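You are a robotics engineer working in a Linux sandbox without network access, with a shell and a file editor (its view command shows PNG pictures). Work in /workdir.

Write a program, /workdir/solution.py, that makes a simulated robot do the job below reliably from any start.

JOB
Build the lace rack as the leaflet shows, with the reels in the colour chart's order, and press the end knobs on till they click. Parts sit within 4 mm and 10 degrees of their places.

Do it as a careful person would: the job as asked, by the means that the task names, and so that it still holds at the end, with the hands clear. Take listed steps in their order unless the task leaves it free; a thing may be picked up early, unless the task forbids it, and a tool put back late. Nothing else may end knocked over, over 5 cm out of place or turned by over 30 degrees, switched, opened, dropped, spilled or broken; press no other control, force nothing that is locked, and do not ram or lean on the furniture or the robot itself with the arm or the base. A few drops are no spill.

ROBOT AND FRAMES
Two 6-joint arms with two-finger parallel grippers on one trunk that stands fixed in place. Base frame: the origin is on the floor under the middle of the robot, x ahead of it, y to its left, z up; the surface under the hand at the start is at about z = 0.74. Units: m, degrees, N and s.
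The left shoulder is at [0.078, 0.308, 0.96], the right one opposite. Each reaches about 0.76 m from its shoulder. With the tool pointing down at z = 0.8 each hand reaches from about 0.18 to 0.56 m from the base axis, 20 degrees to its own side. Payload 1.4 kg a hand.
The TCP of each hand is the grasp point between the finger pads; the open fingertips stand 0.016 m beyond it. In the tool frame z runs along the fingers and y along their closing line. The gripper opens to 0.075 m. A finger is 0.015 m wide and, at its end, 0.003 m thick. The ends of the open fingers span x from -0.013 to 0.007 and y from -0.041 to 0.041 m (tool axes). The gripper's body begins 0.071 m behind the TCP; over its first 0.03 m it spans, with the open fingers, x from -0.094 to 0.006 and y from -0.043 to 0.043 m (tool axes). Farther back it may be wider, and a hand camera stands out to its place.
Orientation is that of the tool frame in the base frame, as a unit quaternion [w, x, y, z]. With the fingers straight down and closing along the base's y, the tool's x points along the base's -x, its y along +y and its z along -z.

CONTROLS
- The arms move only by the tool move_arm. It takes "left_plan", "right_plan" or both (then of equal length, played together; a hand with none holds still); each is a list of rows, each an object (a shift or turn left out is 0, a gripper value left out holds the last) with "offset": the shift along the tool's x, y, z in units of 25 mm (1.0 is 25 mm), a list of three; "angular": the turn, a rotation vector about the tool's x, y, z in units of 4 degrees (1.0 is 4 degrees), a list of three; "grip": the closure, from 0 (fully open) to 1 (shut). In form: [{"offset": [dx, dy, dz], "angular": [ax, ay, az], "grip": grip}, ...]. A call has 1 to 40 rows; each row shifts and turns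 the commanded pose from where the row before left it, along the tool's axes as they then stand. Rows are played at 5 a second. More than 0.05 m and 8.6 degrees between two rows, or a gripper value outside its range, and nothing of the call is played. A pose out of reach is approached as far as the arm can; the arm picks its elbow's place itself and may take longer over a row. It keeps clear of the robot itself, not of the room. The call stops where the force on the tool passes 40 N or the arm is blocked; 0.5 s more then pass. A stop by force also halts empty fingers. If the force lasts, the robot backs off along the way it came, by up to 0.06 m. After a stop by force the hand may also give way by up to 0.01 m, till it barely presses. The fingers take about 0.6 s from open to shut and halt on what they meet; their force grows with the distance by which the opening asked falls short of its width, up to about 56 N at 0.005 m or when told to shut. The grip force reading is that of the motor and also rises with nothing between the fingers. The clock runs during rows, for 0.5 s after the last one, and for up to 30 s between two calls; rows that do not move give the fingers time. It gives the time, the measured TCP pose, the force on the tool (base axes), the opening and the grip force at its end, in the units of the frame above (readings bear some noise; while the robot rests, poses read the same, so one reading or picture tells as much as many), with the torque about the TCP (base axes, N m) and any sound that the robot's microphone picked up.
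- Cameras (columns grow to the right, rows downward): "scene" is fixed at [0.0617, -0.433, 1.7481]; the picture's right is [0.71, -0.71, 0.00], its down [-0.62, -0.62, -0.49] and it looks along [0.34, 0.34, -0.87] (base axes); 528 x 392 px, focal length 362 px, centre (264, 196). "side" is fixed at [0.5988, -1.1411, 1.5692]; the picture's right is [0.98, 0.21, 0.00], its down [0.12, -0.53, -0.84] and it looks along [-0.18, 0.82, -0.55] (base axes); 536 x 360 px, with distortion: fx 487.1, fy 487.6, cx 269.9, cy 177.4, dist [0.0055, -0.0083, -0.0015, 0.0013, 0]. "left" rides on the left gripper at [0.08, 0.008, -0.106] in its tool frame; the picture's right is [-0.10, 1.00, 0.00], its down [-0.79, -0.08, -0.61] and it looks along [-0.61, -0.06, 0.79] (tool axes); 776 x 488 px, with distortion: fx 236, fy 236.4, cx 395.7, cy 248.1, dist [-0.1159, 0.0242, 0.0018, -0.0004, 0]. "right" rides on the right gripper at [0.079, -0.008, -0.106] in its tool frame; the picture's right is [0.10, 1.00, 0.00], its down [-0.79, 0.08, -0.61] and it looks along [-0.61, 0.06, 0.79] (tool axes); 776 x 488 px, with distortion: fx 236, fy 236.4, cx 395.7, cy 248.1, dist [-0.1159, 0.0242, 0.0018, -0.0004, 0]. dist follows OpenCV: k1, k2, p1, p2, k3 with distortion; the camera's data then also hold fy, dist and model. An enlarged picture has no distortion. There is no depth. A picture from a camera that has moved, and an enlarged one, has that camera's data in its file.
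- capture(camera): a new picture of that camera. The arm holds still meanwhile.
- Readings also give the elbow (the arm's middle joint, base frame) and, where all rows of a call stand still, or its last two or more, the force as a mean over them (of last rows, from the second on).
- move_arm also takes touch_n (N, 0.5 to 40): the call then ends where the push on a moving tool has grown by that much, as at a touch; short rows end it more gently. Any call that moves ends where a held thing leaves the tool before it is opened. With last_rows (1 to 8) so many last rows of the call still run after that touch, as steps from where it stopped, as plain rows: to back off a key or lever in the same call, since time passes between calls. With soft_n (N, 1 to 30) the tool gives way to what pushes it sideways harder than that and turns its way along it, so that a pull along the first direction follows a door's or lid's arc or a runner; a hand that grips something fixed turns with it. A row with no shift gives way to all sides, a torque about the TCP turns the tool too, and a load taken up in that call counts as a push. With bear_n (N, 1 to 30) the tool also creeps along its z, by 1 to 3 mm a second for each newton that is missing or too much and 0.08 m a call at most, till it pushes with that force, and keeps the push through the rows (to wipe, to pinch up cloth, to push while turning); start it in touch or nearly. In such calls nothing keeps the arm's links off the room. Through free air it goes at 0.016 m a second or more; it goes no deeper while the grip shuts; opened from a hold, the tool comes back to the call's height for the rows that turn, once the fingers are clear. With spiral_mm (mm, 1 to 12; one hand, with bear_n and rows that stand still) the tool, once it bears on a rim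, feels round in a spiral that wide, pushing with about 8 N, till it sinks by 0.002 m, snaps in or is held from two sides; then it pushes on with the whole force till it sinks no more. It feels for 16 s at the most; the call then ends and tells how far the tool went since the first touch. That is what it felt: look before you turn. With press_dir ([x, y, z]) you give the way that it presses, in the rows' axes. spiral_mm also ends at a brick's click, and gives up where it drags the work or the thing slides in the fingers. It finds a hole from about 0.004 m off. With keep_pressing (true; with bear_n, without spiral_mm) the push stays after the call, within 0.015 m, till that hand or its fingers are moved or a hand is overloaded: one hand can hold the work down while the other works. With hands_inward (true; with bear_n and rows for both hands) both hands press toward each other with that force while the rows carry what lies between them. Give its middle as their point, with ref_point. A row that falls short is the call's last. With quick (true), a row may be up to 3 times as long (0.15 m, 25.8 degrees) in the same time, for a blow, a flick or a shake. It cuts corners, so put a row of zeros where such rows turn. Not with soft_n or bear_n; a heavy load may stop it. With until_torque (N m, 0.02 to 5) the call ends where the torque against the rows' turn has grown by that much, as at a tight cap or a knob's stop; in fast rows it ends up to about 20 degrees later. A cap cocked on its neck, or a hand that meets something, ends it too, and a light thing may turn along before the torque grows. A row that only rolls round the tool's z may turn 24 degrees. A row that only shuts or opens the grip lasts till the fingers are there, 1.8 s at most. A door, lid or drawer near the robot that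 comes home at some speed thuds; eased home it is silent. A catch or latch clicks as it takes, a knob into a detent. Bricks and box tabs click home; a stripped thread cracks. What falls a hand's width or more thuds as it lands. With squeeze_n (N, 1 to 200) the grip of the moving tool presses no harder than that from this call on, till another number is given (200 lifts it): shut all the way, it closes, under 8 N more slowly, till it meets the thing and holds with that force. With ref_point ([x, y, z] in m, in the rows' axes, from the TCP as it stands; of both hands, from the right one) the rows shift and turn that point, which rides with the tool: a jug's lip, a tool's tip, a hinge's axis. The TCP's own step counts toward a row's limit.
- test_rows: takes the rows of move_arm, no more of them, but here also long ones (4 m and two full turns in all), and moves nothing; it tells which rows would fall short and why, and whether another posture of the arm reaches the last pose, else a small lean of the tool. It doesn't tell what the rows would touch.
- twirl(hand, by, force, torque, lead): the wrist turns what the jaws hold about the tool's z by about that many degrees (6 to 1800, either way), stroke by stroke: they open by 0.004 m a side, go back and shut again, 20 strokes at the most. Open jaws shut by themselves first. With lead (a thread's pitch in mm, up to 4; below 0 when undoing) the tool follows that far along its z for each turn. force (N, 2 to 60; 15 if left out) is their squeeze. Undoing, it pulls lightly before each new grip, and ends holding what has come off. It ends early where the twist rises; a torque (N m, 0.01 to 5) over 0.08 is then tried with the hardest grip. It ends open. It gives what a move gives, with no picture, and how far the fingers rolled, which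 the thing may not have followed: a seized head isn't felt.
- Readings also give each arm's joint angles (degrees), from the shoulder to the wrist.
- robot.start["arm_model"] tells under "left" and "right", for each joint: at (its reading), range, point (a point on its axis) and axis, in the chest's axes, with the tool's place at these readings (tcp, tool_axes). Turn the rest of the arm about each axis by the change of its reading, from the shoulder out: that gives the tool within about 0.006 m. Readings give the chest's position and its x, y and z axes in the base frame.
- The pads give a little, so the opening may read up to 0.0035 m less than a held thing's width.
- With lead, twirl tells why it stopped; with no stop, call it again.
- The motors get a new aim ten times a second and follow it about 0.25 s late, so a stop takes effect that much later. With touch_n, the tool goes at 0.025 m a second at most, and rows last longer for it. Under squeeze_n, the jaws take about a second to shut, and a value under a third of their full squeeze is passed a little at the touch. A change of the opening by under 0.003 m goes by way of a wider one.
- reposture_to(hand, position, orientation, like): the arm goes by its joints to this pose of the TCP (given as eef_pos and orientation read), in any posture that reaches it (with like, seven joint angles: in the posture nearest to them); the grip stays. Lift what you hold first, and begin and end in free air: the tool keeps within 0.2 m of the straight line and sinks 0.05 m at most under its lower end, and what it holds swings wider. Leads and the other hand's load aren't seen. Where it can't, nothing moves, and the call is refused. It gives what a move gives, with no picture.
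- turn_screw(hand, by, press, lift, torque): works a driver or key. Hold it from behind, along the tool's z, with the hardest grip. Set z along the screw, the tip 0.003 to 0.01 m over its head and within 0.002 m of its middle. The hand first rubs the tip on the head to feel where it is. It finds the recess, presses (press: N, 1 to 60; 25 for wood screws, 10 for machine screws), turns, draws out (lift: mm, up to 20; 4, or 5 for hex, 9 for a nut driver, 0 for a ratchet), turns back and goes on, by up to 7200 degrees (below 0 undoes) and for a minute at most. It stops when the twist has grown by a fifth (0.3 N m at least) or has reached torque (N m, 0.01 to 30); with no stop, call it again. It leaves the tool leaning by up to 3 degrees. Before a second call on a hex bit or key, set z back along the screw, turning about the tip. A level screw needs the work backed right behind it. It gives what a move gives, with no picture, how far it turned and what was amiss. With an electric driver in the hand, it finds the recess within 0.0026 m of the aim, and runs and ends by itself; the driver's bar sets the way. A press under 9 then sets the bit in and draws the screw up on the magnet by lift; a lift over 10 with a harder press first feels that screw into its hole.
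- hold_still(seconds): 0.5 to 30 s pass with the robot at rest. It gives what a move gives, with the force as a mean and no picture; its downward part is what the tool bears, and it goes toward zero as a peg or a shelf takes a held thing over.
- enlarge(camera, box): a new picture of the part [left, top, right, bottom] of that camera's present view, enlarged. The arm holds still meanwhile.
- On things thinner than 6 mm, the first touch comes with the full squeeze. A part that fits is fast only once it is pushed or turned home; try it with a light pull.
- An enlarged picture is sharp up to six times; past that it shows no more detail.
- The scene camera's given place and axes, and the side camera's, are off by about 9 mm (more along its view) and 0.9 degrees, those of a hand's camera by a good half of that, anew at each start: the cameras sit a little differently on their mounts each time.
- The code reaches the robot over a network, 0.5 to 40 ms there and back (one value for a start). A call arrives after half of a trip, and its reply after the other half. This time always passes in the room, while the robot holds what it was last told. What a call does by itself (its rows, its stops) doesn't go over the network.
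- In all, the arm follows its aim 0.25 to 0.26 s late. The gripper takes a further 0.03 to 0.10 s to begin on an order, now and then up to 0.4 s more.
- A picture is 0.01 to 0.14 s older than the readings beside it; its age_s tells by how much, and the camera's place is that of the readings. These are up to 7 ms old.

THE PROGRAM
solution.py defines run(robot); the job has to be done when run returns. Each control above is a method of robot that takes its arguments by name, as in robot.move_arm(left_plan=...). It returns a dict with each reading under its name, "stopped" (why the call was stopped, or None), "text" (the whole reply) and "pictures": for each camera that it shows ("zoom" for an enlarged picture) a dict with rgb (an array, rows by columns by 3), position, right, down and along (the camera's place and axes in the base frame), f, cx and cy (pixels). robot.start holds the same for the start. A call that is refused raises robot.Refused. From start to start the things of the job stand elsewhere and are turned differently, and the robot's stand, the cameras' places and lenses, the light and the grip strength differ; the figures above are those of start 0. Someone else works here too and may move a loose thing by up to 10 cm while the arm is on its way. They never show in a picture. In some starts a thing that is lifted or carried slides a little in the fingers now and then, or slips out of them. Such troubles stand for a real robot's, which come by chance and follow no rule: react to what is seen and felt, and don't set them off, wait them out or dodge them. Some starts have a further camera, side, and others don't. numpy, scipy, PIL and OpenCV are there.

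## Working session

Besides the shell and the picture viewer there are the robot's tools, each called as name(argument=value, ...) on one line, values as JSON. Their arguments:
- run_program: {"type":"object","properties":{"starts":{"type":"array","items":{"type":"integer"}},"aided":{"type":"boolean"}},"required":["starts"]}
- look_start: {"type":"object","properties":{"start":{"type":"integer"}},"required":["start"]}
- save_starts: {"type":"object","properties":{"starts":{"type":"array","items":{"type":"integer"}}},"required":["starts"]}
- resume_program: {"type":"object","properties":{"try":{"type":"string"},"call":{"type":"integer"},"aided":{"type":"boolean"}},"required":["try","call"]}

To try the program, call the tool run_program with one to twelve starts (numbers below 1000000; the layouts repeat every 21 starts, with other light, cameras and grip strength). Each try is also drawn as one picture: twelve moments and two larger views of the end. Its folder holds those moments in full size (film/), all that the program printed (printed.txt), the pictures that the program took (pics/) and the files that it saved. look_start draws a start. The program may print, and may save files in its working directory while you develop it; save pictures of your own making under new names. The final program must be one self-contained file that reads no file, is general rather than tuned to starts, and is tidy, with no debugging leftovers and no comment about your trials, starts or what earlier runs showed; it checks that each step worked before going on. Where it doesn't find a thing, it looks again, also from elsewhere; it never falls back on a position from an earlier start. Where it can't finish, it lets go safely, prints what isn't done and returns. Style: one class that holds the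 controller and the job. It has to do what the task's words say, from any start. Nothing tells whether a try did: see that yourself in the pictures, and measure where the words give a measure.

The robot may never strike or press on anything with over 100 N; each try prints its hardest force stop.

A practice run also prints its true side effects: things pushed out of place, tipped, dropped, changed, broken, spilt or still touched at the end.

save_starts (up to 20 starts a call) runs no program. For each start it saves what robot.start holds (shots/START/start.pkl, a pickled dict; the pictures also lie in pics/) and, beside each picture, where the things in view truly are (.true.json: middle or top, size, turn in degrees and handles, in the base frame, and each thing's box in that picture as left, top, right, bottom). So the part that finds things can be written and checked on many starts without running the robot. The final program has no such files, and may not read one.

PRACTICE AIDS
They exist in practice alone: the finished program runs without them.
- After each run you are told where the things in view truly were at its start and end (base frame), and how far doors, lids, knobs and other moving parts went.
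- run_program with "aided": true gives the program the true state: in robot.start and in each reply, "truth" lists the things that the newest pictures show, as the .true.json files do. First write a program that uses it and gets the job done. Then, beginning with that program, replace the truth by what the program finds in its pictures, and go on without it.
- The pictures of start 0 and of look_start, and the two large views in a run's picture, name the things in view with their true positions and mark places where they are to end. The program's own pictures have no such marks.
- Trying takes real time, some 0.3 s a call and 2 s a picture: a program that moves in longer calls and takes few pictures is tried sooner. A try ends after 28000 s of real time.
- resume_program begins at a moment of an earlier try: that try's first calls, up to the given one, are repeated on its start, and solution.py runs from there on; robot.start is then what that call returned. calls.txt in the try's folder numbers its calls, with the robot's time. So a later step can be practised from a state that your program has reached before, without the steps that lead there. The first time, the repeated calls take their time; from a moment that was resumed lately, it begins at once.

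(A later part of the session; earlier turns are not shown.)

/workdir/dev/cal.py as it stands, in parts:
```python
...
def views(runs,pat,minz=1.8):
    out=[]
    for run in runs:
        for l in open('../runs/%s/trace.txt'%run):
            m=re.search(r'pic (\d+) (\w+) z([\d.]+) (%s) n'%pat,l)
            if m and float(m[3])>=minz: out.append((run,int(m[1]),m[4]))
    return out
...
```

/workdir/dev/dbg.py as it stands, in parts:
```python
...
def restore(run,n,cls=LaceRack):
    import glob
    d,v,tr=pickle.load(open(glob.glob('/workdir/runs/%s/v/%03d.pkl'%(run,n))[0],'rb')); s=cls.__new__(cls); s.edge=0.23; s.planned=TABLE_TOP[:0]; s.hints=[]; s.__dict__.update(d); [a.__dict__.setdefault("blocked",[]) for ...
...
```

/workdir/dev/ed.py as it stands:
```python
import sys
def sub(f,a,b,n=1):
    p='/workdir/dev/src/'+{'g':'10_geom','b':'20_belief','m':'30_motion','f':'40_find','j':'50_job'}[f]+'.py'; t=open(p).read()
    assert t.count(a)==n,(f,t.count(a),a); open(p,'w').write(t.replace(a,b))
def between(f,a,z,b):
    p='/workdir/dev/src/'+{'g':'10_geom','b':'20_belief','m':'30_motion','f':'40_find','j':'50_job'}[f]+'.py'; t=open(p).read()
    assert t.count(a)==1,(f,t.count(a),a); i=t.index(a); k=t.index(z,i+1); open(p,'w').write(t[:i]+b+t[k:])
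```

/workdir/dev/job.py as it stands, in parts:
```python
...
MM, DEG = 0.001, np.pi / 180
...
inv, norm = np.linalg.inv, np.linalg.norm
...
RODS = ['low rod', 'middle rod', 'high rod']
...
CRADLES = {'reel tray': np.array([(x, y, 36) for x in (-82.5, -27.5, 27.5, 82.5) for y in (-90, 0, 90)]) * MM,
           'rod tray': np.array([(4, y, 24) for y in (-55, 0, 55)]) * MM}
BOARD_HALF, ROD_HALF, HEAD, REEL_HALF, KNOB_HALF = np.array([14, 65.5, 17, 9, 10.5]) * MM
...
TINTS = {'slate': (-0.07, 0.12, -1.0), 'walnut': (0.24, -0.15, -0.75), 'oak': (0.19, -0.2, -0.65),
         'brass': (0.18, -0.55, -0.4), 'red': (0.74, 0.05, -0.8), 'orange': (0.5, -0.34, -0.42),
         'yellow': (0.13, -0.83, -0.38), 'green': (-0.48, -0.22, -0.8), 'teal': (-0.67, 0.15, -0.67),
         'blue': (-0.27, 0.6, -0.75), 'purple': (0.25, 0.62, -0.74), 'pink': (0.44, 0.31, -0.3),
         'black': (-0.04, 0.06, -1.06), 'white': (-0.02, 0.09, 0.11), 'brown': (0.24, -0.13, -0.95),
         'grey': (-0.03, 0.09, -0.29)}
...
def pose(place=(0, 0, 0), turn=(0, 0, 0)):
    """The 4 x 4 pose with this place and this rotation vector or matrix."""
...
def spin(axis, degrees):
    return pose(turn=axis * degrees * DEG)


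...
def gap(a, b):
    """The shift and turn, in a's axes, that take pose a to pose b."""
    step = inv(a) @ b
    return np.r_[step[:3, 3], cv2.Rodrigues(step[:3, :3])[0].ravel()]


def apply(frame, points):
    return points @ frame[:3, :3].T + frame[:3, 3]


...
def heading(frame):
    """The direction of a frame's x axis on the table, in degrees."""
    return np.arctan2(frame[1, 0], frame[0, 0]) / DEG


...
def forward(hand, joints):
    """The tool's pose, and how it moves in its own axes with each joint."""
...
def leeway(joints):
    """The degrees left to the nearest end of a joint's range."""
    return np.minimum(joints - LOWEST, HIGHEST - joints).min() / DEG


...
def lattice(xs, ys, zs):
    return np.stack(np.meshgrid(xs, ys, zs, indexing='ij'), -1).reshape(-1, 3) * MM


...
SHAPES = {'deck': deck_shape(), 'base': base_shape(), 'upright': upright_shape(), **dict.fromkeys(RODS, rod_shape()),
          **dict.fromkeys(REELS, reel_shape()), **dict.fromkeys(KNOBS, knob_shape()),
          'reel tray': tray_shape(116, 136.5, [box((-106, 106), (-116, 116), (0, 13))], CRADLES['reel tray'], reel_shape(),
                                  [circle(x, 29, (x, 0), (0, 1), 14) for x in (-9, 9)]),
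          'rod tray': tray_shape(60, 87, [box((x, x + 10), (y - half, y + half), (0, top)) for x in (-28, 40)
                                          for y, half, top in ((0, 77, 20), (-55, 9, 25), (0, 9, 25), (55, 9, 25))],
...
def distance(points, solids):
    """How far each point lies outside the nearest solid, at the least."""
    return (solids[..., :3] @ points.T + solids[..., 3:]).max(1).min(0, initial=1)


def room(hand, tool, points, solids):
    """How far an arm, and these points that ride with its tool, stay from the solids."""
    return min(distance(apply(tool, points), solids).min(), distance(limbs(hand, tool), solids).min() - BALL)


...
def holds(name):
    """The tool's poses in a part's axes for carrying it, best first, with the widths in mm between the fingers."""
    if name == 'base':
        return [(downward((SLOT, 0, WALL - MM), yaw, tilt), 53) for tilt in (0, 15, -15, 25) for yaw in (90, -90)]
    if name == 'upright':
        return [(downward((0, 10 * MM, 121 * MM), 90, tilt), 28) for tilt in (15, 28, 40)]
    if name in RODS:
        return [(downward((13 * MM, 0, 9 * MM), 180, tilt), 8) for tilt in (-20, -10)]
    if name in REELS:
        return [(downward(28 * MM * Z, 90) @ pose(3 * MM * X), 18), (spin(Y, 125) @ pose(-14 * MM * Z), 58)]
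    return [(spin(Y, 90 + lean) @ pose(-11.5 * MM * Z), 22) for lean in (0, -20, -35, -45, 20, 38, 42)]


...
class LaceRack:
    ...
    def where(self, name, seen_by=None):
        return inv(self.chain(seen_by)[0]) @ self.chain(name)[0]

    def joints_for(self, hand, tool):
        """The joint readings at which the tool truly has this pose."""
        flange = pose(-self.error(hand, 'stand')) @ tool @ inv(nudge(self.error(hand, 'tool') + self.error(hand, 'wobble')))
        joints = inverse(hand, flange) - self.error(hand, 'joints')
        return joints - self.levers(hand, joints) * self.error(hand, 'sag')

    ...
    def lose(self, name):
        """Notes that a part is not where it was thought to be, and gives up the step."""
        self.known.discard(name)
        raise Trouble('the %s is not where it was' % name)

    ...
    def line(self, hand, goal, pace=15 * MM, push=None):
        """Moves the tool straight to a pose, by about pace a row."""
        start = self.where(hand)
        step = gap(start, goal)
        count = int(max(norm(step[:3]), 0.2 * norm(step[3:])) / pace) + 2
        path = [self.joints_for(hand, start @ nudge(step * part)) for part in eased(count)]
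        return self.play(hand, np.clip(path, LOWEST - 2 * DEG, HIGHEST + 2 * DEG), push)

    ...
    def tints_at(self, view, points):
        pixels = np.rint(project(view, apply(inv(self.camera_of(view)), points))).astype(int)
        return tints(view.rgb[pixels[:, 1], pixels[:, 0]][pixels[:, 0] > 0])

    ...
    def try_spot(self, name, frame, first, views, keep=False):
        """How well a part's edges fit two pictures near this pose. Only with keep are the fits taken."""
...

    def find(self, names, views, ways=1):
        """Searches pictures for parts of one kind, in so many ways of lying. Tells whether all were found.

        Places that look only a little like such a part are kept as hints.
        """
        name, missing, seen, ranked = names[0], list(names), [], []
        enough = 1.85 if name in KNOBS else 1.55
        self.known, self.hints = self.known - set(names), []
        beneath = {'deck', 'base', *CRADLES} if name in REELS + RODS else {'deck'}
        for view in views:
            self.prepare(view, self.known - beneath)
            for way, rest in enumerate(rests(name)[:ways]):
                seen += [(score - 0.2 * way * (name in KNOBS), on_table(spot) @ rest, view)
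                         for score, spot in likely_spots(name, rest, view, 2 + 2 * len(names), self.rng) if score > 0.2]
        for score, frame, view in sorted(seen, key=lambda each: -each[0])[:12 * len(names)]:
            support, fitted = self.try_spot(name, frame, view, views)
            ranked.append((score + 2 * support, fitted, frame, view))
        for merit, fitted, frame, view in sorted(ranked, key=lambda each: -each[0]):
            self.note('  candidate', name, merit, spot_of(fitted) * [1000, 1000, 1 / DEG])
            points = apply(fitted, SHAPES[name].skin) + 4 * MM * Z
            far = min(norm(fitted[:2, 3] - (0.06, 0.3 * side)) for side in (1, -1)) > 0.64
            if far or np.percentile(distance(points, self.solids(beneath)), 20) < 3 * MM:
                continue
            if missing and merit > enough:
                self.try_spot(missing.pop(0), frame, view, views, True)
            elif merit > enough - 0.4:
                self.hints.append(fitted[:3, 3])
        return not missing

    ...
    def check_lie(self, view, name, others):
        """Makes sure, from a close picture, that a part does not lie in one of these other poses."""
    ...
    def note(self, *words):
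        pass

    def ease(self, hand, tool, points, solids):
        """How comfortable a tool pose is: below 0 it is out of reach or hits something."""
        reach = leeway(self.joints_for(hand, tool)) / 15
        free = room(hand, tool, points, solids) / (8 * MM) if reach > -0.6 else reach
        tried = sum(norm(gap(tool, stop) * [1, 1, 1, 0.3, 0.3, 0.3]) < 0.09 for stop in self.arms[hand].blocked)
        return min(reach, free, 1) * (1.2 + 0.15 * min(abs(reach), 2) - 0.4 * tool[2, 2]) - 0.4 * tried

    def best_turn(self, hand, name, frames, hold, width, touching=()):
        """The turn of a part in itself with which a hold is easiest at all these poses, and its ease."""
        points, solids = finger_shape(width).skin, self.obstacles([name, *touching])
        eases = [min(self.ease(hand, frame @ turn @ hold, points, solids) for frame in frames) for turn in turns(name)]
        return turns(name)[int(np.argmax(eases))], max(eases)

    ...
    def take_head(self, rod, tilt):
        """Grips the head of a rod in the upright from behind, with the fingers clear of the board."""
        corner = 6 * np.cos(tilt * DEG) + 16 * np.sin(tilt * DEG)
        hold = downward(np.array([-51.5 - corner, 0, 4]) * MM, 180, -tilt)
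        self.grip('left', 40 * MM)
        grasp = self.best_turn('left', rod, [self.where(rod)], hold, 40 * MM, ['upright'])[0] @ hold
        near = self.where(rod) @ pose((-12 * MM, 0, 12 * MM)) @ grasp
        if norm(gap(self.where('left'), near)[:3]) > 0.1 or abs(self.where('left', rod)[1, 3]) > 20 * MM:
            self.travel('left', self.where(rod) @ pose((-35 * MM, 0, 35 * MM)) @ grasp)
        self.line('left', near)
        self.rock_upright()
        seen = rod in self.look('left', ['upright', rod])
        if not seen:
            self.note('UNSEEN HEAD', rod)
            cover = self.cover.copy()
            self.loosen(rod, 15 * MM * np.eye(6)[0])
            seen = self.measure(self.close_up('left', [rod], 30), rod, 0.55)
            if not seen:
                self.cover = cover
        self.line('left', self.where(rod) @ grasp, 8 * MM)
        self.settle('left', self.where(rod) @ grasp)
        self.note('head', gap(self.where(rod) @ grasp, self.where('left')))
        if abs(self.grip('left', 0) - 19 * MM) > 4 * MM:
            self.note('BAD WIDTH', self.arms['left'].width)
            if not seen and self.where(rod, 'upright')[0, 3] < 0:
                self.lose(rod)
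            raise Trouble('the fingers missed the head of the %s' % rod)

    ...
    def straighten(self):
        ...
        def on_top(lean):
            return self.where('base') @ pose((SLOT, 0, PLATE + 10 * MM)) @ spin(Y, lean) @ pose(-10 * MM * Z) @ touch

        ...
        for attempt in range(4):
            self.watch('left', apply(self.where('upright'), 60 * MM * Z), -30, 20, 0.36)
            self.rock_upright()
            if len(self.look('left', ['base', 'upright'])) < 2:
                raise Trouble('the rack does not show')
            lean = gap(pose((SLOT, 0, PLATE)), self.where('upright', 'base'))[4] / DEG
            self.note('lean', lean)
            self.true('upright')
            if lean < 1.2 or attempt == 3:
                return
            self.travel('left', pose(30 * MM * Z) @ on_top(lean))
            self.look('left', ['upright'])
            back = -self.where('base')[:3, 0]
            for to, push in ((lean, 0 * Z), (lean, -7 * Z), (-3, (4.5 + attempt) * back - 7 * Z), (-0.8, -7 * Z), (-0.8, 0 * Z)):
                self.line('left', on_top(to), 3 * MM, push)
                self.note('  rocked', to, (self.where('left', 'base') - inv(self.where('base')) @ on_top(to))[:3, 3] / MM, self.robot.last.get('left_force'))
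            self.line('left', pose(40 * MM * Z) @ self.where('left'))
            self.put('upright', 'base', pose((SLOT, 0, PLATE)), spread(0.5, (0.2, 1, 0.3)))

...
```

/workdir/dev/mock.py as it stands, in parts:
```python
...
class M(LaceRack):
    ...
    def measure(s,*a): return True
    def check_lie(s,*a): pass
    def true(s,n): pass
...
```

```bash
cd /workdir/dev; cat > /tmp/e.py <<'E'
from ed import *
sub('f','''    def find(self, names, views, ways=1):''','''    def head_shows_at_tip(self, name, frame, views):
        """Where the broad brass of a head shows, if at the wrong end of a rod or the rod tray at this pose."""
        best = 0.42, None
        for x in np.arange(-90, 91, 5):
            for middle in CRADLES.get(name, [0]):
                points = apply(frame, middle + lattice(x + np.arange(-7, 8, 2), np.arange(-12, 13, 2), [0]))
                seen = np.vstack([self.tints_at(view, points) - self.arms[view.hand].table for view in views])
                share = np.sum(seen[:, 1] < (TINTS['brass'][1] + TINTS['oak'][1]) / 2) / max(len(seen), len(points))
                best = max(best, (share, x * MM if x > 20 else None), key=lambda each: each[0])
        return best[1]

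    def right_way_round(self, name, frame, views):
        """A pose of a rod or the rod tray, turned end for end if the pictures show it so."""
        head = self.head_shows_at_tip(name, frame, views)
        if head is None:
            return frame
        pivot = apply(frame, np.mean(CRADLES.get(name, [0]), 0) + (head - ROD_HALF + HEAD / 2) / 2 * X)
        return pose(pivot) @ spin(Z, 180) @ pose(-pivot) @ frame

    def find(self, names, views, ways=1):''')
sub('f','''            if missing and merit > enough:
''','''            if missing and merit > enough:
                if name in RODS + ['rod tray']:
                    frame = self.right_way_round(name, fitted, views)
''')
sub('j','''        if name in RODS:
            self.check_lie(view, name, [self.where(name) @ spin(Z, 180)])
''','''        if name in RODS and self.head_shows_at_tip(name, self.where(name), [view]):
            self.lose(name)
''')
sub('j','''        reach = leeway(self.joints_for(hand, tool)) / 15
        free = room(hand, tool, points, solids) / (8 * MM) if reach > -0.6 else reach
''','''        joints = self.joints_for(hand, tool)
        reach = free = leeway(joints) / 15
        if reach > -0.6:
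            # The robot keeps off its own deck by its readings, not by where the hand truly is.
            as_read = distance(apply(forward(hand, joints)[0], points), SHAPES['deck'].solids).min() - 2 * MM
            free = min(room(hand, tool, points, solids), as_read) / (8 * MM)
''')
sub('j','''        grasp = self.best_turn('left', rod, [self.where(rod)], hold, 40 * MM, ['upright'])[0] @ hold
        near = self.where(rod) @ pose((-12 * MM, 0, 12 * MM)) @ grasp
''','''        turn = self.best_turn('left', rod, [self.where(rod)], hold, 40 * MM, ['upright'])[0]
        grasp, near = turn @ hold, self.where(rod) @ turn @ pose((-12 * MM, 0, 12 * MM)) @ hold
''')
between('j',"            for to, push in ((lean, 0 * Z)","            self.line('left', pose(40 * MM * Z)",'''            for to, push in ((lean, 0 * Z), (lean, -7 * Z), (-3, 4.5 * back - 7 * Z)):
                self.line('left', on_top(to), 3 * MM, push)
                self.note('  rocked', to, (self.where('left', 'base') - inv(self.where('base')) @ on_top(to))[:3, 3] / MM, self.robot.last.get('left_force'))
            self.line('left', pose(-5 * MM * back) @ self.where('left'), 2 * MM, -7 * Z)
            self.note('  rocked', to, (self.where('left', 'base') - inv(self.where('base')) @ on_top(to))[:3, 3] / MM, self.robot.last.get('left_force'))
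            self.line('left', self.where('left'), push=0)
            self.note('  rocked', to, (self.where('left', 'base') - inv(self.where('base')) @ on_top(to))[:3, 3] / MM, self.robot.last.get('left_force'))
''')
sub('j',"if lean < 1.2 or attempt == 3:","if lean < 1.2 + 0.2 * attempt or attempt == 3:")
E
PYTHONPATH=.:$PYTHONPATH python3 /tmp/e.py; python3 build.py check; cat > /tmp/v.py <<'E'
from dbg import *
for r in sorted(glob.glob('/workdir/runs/02[1234]_*')):
    run=os.path.basename(r); n=13
    try:
        while 'low rod' not in restore(run,n)[0].known: n+=1
    except Exception: continue
    from d7 import grow
    S,_,_=restore(run,n); views=[restore(run,k)[1] for k in (1,3,5,7)]; views=[v for v in views if v.fx<240]
    if not hasattr(views[0],'joints'): continue
    T=S.where('rod tray'); t0=time.time(); a=S.right_way_round('rod tray',T,views); dt=time.time()-t0
    flips=[S.right_way_round('rod tray',a@pose(k*MM*X)@spin(Z,180),views) for k in (-10,8,22)]
    out=[]
    for l in [l for l in open(r+'/trace.txt') if 'PICK' in l and ' rod ' in l]:
        call=int(l.split()[1]); name=' '.join(l.split()[3:5]); ln=[m for m in open(r+'/trace.txt') if ' pic ' in m and name in m and call<int(m.split()[1])<call+6]
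        if not ln: continue
        s,v,_=restore(run,int(ln[0].split()[3])); W=s.where(name)
        out.append('%s/%s'%tuple('-' if h is None else '%.0f'%(h/MM) for h in (s.head_shows_at_tip(name,W,[v]),s.head_shows_at_tip(name,W@spin(Z,180),[v]))))
    print(run,'%4.0f -> %4.0f'%(heading(T),heading(a)),[(round(heading(f)),round(gap(a,f)[0]/MM)) for f in flips],out,'%.1f'%dt)
E
head -20 d7.py; PYTHONPATH=.:$PYTHONPATH python3 - <<'E'
t=open('/tmp/v.py').read().replace("    from d7 import grow\n",""); exec(t)
E
```

```text
from dbg import *
import re,sys
def grow(s):
    if 'deck' not in s.slots:
        n=len(s.state); s.slots['deck']=slice(n,n+6); s.state=np.r_[s.state,np.zeros(6)]; c=np.zeros((n+6,n+6)); c[:n,:n]=s.cover; s.cover=c
if __name__=='__main__':
  for d in sorted(glob.glob('/workdir/runs/02[23]_*')):
    run=d.split('/')[-1]; st=int(run[9:]); T=truth_of(st)
    s=restore(run,17)[0]; grow(s); views=[restore(run,n)[1] for n in range(1,17,2)]
    e=lambda: (s.where('base')[:2,3]-T['base'][:2,3])/MM
    e0=e(); s.put('deck',None,np.eye(4),spread(1.5,0.1)); sd=np.sqrt(np.diag(s.chain('base')[1]@s.cover@s.chain('base')[1].T))[:2]/MM; out=[]
    for v in views[3::4]+views[1::4]+views[2::4]+views[0::4]:
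        with s.back_at(v):
            f=s.match(v,'deck')
            out.append('%3d %.2f %.1f'%(f.count,f.support,f.surprise) if f else '-')
            if f and f.support>.5 and f.surprise<4: s.accept(f); out[-1]+=' %3.0f'%e()[0]
    print(st,e0,sd,'->',e(),' | '.join(out))
021_start105  -83 ->  -83 [(-83, 4), (-83, 2), (-83, 1)] ['-/60', '-/55', '-/55'] 1.7
021_start109  -99 ->  -99 [(-99, 4), (-99, 2), (-99, 1)] [] 1.6
021_start112  -92 ->  -92 [(-92, -1), (-92, 2), (-92, 1)] ['-/55', '-/55', '-/55', '-/55'] 1.5
021_start117  -82 ->  -82 [(-82, 4), (-82, 2), (-82, 1)] [] 1.5
022_start126  -83 ->  -83 [(-83, -1), (-83, 2), (-83, 1)] ['-/60', '-/55', '-/60'] 1.5
022_start127  -64 ->  -64 [(-64, 4), (-64, 2), (-64, 1)] ['-/55', '-/60', '-/60'] 1.6
022_start128   93 ->  -87 [(-87, -1), (-87, 2), (-87, 1)] ['45/-', '-/55', '40/-', '-/55', '40/-', '-/60', '-/55'] 1.6
022_start130  -99 ->  -99 [(-99, 4), (-99, 2), (-99, 1)] ['-/60', '-/60', '-/-'] 1.6
022_start131   93 ->  -87 [(-87, -1), (-87, -3), (-87, -4)] ['50/-', '-/-', '45/-', '-/55', '50/-', '-/55', '-/50'] 1.8
022_start132  -96 ->  -96 [(-96, 4), (-96, 2), (-96, 6)] ['-/60', '-/-', '-/-'] 1.7
022_start133  -92 ->  -92 [(-92, -1), (-92, 2), (-92, 1)] ['-/55', '-/55', '-/55'] 1.6
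022_start134  -83 ->  -83 [(-83, 4), (-83, 7), (-83, 6)] ['-/55', '-/50', '-/50'] 1.7
022_start135  -65 ->  -65 [(-65, -1), (-65, 2), (-65, 1)] ['-/60', '-/-', '-/60'] 1.7
022_start136  -99 ->  -99 [(-99, 4), (-99, 2), (-99, 1)] ['-/55', '-/55', '-/-'] 1.6
022_start137  -90 ->  -90 [(-90, 4), (-90, 2), (-90, 1)] ['-/55', '-/55', '-/55'] 1.6
022_start138  -82 ->  -82 [(-82, 4), (-82, 2), (-82, 1)] ['-/60', '-/-', '-/-'] 1.6
023_start139  -89 ->  -89 [(-89, -1), (-89, 2), (-89, 1)] ['-/60', '-/55', '-/55'] 1.5
023_start140  -87 ->  -87 [(-87, -1), (-87, 2), (-87, 1)] ['-/60', '-/55', '-/60'] 1.7
023_start141  -80 ->  -80 [(-80, -1), (-80, 2), (-80, 1)] ['-/55', '-/55', '-/55'] 1.6
023_start142  -86 ->  -86 [(-86, 4), (-86, 2), (-86, 1)] ['-/55', '-/60', '-/-'] 1.5
023_start143 -104 -> -104 [(-104, -1), (-104, 2), (-104, 1)] ['-/60', '-/55', '-/55'] 1.5
023_start144  -90 ->  -90 [(-90, -1), (-90, 2), (-90, 1)] ['-/60', '-/55', '-/60'] 1.6
023_start145  -85 ->  -85 [(-85, -1), (-85, 2), (-85, 1)] ['-/55', '-/55', '-/55'] 1.7
023_start149  -88 ->  -88 [(-88, 4), (-88, 2), (-88, 1)] ['-/55', '-/55', '-/55'] 1.7
023_start155  -83 ->  -83 [(-83, -1), (-83, 2), (-83, 1)] ['-/60', '-/55', '-/55'] 1.8
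023_start156  -65 ->  -65 [(-65, -1), (-65, -3), (-65, -4)] ['-/-'] 1.7
023_start157 -100 -> -100 [(-100, 4), (-100, 2), (-100, 1)] ['-/55', '-/55', '-/60'] 1.5
023_start158  -90 ->  -90 [(-90, 4), (-90, 2), (-90, 1)] ['-/55', '-/60', '-/55'] 1.7
024_start168  -83 ->  -83 [(-83, -1), (-83, 2), (-83, 1)] ['-/60', '-/60', '-/60'] 1.6
024_start169  -63 ->  -63 [(-63, 4), (-63, 2), (-63, 1)] ['-/55', '-/55', '-/55'] 1.9
024_start170   92 ->  -88 [(-88, -1), (-88, 2), (-88, 1)] ['45/-'] 1.6
024_start171 -104 -> -104 [(-104, -1), (-104, 2), (-104, 1)] ['-/55', '-/55', '-/55'] 1.6
024_start174  -96 ->  -96 [(-96, 4), (-96, 2), (-96, 1)] ['-/55', '-/60', '-/55'] 1.8
024_start177  -65 ->  -65 [(-65, -1), (-65, -3), (-65, -4)] ['-/60', '-/60', '-/60'] 1.6
024_start179  -90 ->  -90 [(-90, -1), (-90, 2), (-90, 1)] ['-/60', '-/55', '-/55'] 1.9
024_start180  -82 ->  -82 [(-82, 4), (-82, 2), (-82, 1)] ['-/55', '-/55', '-/55'] 1.7
024_start181  -90 ->  -90 [(-90, 4), (-90, 2), (-90, 1)] ['-/60', '-/55', '-/60'] 1.6
024_start182  -87 ->  -87 [(-87, -1), (-87, 2), (-87, 1)] ['-/60', '-/55', '-/55'] 1.7
024_start185   76 -> -104 [(-104, -1), (-104, 2), (-104, 1)] ['45/-'] 1.9
024_start187  -92 ->  -92 [(-92, -1), (-92, -8), (-92, -9)] ['-/60', '-/65', '-/65'] 1.5
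```

```bash
cd /workdir/dev; cat > /tmp/e.py <<'E'
from ed import *
between('f',"    def right_way_round(self","    def find(self",'''    def take_spot(self, name, frame, first, views):
        """Notes that a part lies near this pose, or end for end where the pictures show that."""
        frame = self.try_spot(name, frame, first, views, True)[1]
        head = name in RODS + ['rod tray'] and self.head_shows_at_tip(name, frame, views)
        if head:
            pivot = apply(frame, np.mean(CRADLES.get(name, [0]), 0) + (head - ROD_HALF + HEAD / 2) / 2 * X)
            self.try_spot(name, pose(pivot) @ spin(Z, 180) @ pose(-pivot) @ frame, first, views, True)

''')
sub('f','''                if name in RODS + ['rod tray']:
                    frame = self.right_way_round(name, fitted, views)
                self.try_spot(missing.pop(0), frame, view, views, True)
''','''                self.take_spot(missing.pop(0), frame, view, views)
''')
E
PYTHONPATH=.:$PYTHONPATH python3 /tmp/e.py; python3 build.py check; (python3 f2.py 024_start170,022_start128,024_start187 > /tmp/a.txt &); python3 f2.py 024_start185,022_start131,024_start177; sleep 8; cat /tmp/a.txt; cd ../runs; grep -h "SHIFTED" 02[2-4]_*/trace.txt | awk '{print $4,$5,$6,$7}' | sort | uniq -c | sort -rn | head -20; grep -H "slipped\|left the tool\|leaves\|thud" 0*/trace.txt | cut -c1-200 | head -20
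```

```text
022_start131 6/1 12/0 7 9/1 10 8/1 8 6 7 6 6 7 7 5 8 7 7 [[408, 279], [326, 340], [419, 406]] deck [-0.6  0.   0.1] base -2.0 49s
024_start177 15/-1 12/-1 12 14/-0 11 18/-0 19 17 18 18 17 18 19 17 19 18 18 [[454, 234], [345, 98], [418, 455]] deck [-8.2  0.  -0.7] base -15.0 50s
024_start185 2/0 4/-0 2 2/0 1 3/0 3 3 3 3 3 3 3 3 3 3 3 [[305, 207], [323, 291], [193, 289]] deck [-3.8  0.  -0.9] base 2.0 52s
022_start128 14/1 18/1 14 16/1 17 14/1 15 12 13 13 12 14 14 11 15 13 13 [[269, 111], [270, 165], [269, 440]] deck [ 1.3 -0.  -0.5] base 1.0 52s
024_start170 11/2 15/2 10 12/1 13 15/2 17 11 14 13 12 14 15 10 16 13 14 [[268, 160], [265, 108], [269, 434]] deck [-0.9  0.  -0.4] base 3.0 51s
024_start187 12/0 8/0 11 10/0 11 13/0 13 13 13 13 13 13 13 13 13 13 13 [[384, 152], [624, 61], [597, 385]] deck [10.8  0.   0.1] base 11.0 52s
     29 high rod left 
     22 third knob right 
     20 grey high rod 
     16 green low rod 
     13 middle rod left 
     12 middle rod upright 
     11 low rod upright 
     11 low rod left 
     10 pink middle rod 
      8 high rod upright 
      5 yellow right  
      5 teal middle rod 
      5 pink right  
      5 first knob right 
      4 white right  
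      4 purple right  
      3 orange right  
      3 high rod rod tray
      3 green right  
      2 white reel tray 
021_start105/trace.txt:   98  45   >> ['stopped in row 4 (right hand): the held thing left the tool; the commanded pose is now the measured one']
021_start105/trace.txt:   98  45 TROUBLE the arm stopped: stopped in row 4 (right hand): the held thing left the tool; the commanded pose is now the measured one
021_start109/trace.txt:   96  44   >> ['stopped in row 6 (left hand): the held thing left the tool; the commanded pose is now the measured one']
021_start109/trace.txt:   96  44 TROUBLE the arm stopped: stopped in row 6 (left hand): the held thing left the tool; the commanded pose is now the measured one
021_start109/trace.txt:  201  86   >> ['stops so far: 1', 'stopped in row 8 (left hand): the held thing left the tool; the commanded pose is now the measured one']
021_start109/trace.txt:  201  86 TROUBLE the arm stopped: stopped in row 8 (left hand): the held thing left the tool; the commanded pose is now the measured one
022_start128/trace.txt:  432 324   >> ['heard: thud']
022_start135/trace.txt:  354 297   >> ['heard: thud']
023_start155/trace.txt:  481 343 TROUBLE the blue has slipped from the fingers
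```

```bash
cd /workdir/runs; f() { grep -v "head pan" $1/trace.txt | grep -E "$2" -B$3 -A$4 | cut -c1-150; echo; }; f 023_start155 "has slipped" 6 10; f 022_start128 "thud" 8 4;  f 022_start135 "thud" 8 4; grep -h -B1 -A0 "SHIFTED .* \(left\|right\)" 02[34]_*/trace.txt | grep pic | sed 's/\[/ /; s/\]//' | awk '{n=NF; d=sqrt($(n-5)^2+$(n-4)^2+$(n-3)^2); a=sqrt($(n-2)^2+$(n-1)^2+$n^2); if(d>4||a>5) print $0}' | cut -c1-130 | head -30
```

```text
  470 335   on rod [32.9] 32.4315
  470 335 STEP the blue reel
  470 335 PICK blue right 1.8941
  475 338    pic 108 right z4.7 blue n 82 sup 0.91 sur 0.1 fat 0.03 [-0.   0.1  0.   0.   0.1 -0.1]
  476 340    pic 109 right z4.6 blue n 107 sup 0.89 sur 0.8 fat -0.02 [-0.3  0.4  0.6  0.   0.2  0.1]
  478 341 at grasp blue [ 1.6 -0.5 -0.8  0.  -0.1 -0.1]
  481 343 TROUBLE the blue has slipped from the fingers
  494 349 STEP the blue reel
  508 357    pic 111 right z1.0 blue n 107 sup 0.62 sur 1.5 fat 0.07 [-0.5  1.9  1.5 -0.  -0.2 -6.7]
  508 357    pic 112 right z1.0 blue n 107 sup 0.83 sur 0.5 fat -0.10 [ 0.2 -0.5  0.3 -0.  -0.2  0. ]
  508 357    pic 110 right z1.0 blue n 106 sup 0.76 sur 1.4 fat 0.02 [-3.5 -2.9  1.5 -0.   0.  -5.8]
  508 357    pic 112 right z1.0 blue n 107 sup 0.83 sur 0.6 fat -0.10 [ 0.1  1.2  0.1  0.1  0.2 -0.2]
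  508 357    pic 112 right z1.0 blue n 107 sup 0.82 sur 3.4 fat -0.06 [  7.6   0.1   0.7   0.    0.1 -16.2]
  508 357    pic 110 right z1.0 blue n 106 sup 0.76 sur 0.5 fat 0.03 [-0.2 -1.1  0.7 -0.   0.   0.1]
  508 357    pic 111 right z1.0 blue n 102 sup 0.42 sur 0.6 fat -0.26 [ 0.1  3.8 -0.9  0.   0.1  0.6]
  508 357    pic 112 right z1.0 blue n 107 sup 0.82 sur 0.6 fat -0.08 [  0.7 -13.5   1.1   0.    0.2   1.1]
  508 357    pic 110 right z1.0 blue n 95 sup 0.37 sur 2.3 fat 0.05 [-5.7 15.8  1.7  0.1  0.1 -2. ]

  426 319 tip [-14.8   1.2  -1.9]
  427 320   line up [-0.6 -0.7 -0.2]
  430 321 by joints [18.3  2.1  1.1]
  430 322    pic 133 left z1.0 upright n 76 sup 0.91 sur 0.5 [-0.  -1.  -0.1  0.1  0.2  0. ]
  430 322    pic 133 left z1.0 base n 39 sup 0.84 sur 0.6 [ 0.5 -0.3 -0.1 -0.  -0.   0. ]
  430 322    pic 133 left z1.0 high rod n 18 sup 0.91 sur 0.2 [ 0.   0.2 -0.5  0.1 -0.1  0. ]
  430 322    pic 133 left z1.0 high rod n 18 sup 0.92 sur 0.2 [-0.2  0.2 -0.9  0.1  0.8  0.1]
  430 322 seen [17.5  3.6  1. ] [-0.3 -0.6  0.3  0.1  0.2 -0. ]
  432 324   >> ['heard: thud']
  436 327    pic 134 left z1.6 upright n 57 sup 0.75 sur 1.3 [-0.7  1.6 -1.1 -0.1 -0.2  0.2]
  436 327    pic 134 left z1.6 high rod n 73 sup 0.10 sur 0.5 [-0.9  0.4 -0.4 -0.  -0.5 -0.4]
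  436 327    pic 134 left z1.6 high rod n 74 sup 0.10 sur 0.7 [-0.9  1.2  0.5 -0.1  0.5 -1.2]
  436 327 UNSEEN HEAD high rod

  348 292   line up [ 0.  -0.6 -1.3]
  349 293   line up [0.4 0.2 0.3]
  351 294 by joints [19.9 -0.2 -0.5]
  351 295    pic 123 left z1.0 upright n 78 sup 0.90 sur 0.4 [-0.5 -0.4 -0.2  0.1  0.4  0.1]
  351 295    pic 123 left z1.0 base n 40 sup 0.90 sur 0.5 [ 0.2 -0.3  0.  -0.1  0.   0. ]
  351 295    pic 123 left z1.0 high rod n 16 sup 0.90 sur 0.2 [ 0.   0.1 -0.4  0.1  0.   0.1]
  351 295    pic 123 left z1.0 high rod n 16 sup 0.91 sur 0.2 [-0.2  0.  -0.6  0.2  0.9 -0.2]
  351 295 seen [19.3  1.1 -0.9] [-0.3  0.4  0.4  0.   0.4  0. ]
  354 297   >> ['heard: thud']
  357 300    pic 124 left z1.5 upright n 55 sup 0.77 sur 1.0 [-0.5  1.  -0.4 -0.1 -0.4  0.1]
  357 300    pic 124 left z1.5 high rod n 72 sup 0.16 sur 0.7 [-0.6 -0.4 -0.8  0.  -0.9  0.4]
  357 300    pic 124 left z1.5 high rod n 74 sup 0.15 sur 1.2 [-5.5  0.1  0.7 -0.   0.6 -0.2]
  357 300 UNSEEN HEAD high rod

  366 252    pic 78 right z3.9 orange n 63 sup 0.85 sur 1.0 fat 0.01   0.1 -1.4 -4.  -2.8 -0.2 -0.1
  360 264    pic 89 right z3.5 green n 53 sup 0.84 sur 1.1 fat -0.02  -0.2  2.7 -4.2  3.7  0.4 -0.2
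  510 367    pic 118 right z3.6 purple n 43 sup 0.80 sur 1.5 fat -0.06   0.2  0.2 -6.5  0.9  0.1  0.6
  628 451    pic 140 right z4.0 black n 66 sup 0.90 sur 1.0 fat -0.03  -0.1 -2.6 -3.9 -4.1  0.2 -0.1
  656 472    pic 148 right z4.0 white n 67 sup 0.85 sur 1.1 fat 0.00   0.  -0.8 -4.8 -3.3 -0.1 -0.2
  682 494    pic 156 right z4.0 brown n 55 sup 0.93 sur 1.0 fat -0.03   0.6 -2.  -3.6 -3.3 -0.9 -0.7
```

```bash
cd /workdir/dev; sed -i 's/    def check_lie(s,\*a): pass/    def check_lie(s,*a): pass\n    def head_shows_at_tip(s,*a): pass/' mock.py; (timeout 400 python3 mock.py '(0,11,9)' > /tmp/mockA.txt 2>&1 &) ; timeout 400 python3 mock.py '(13,17,12)' > /tmp/mockB.txt 2>&1; sleep 15; cat /tmp/mockA.txt /tmp/mockB.txt; python3 build.py dev; rm -rf src_025; cp -r src src_025
```

```text
The lace rack is built.
0 t 706 cpu 72 k290,-90
The lace rack is built.
11 t 742 cpu 81 upright:withdraw lee -2; upright:watch lee -2; upright:later -1.19; k260,-60; k305,-60; k275,-60
The lace rack is built.
9 t 720 cpu 68 ing the parts:park lee -1; k395,135; low rod [  -0.   37.  127.   49.   25. -111.] [  -0.   27.  126.   60.   25. -111.] room 3 [-5.  -4.2 -7.5]; low rod:PICK 0.30; middle rod:PICK 0.68; k305,-120
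The lace rack is built.
13 t 747 cpu 88 upright:later -1.69; upright:PICK 0.69; upright:knob to 0.69; k275,285; k275,-60
The lace rack is built.
17 t 716 cpu 68 ing the parts:park lee -3; k305,-105
The lace rack is built.
12 t 742 cpu 68 k339,180; k309,-90
```

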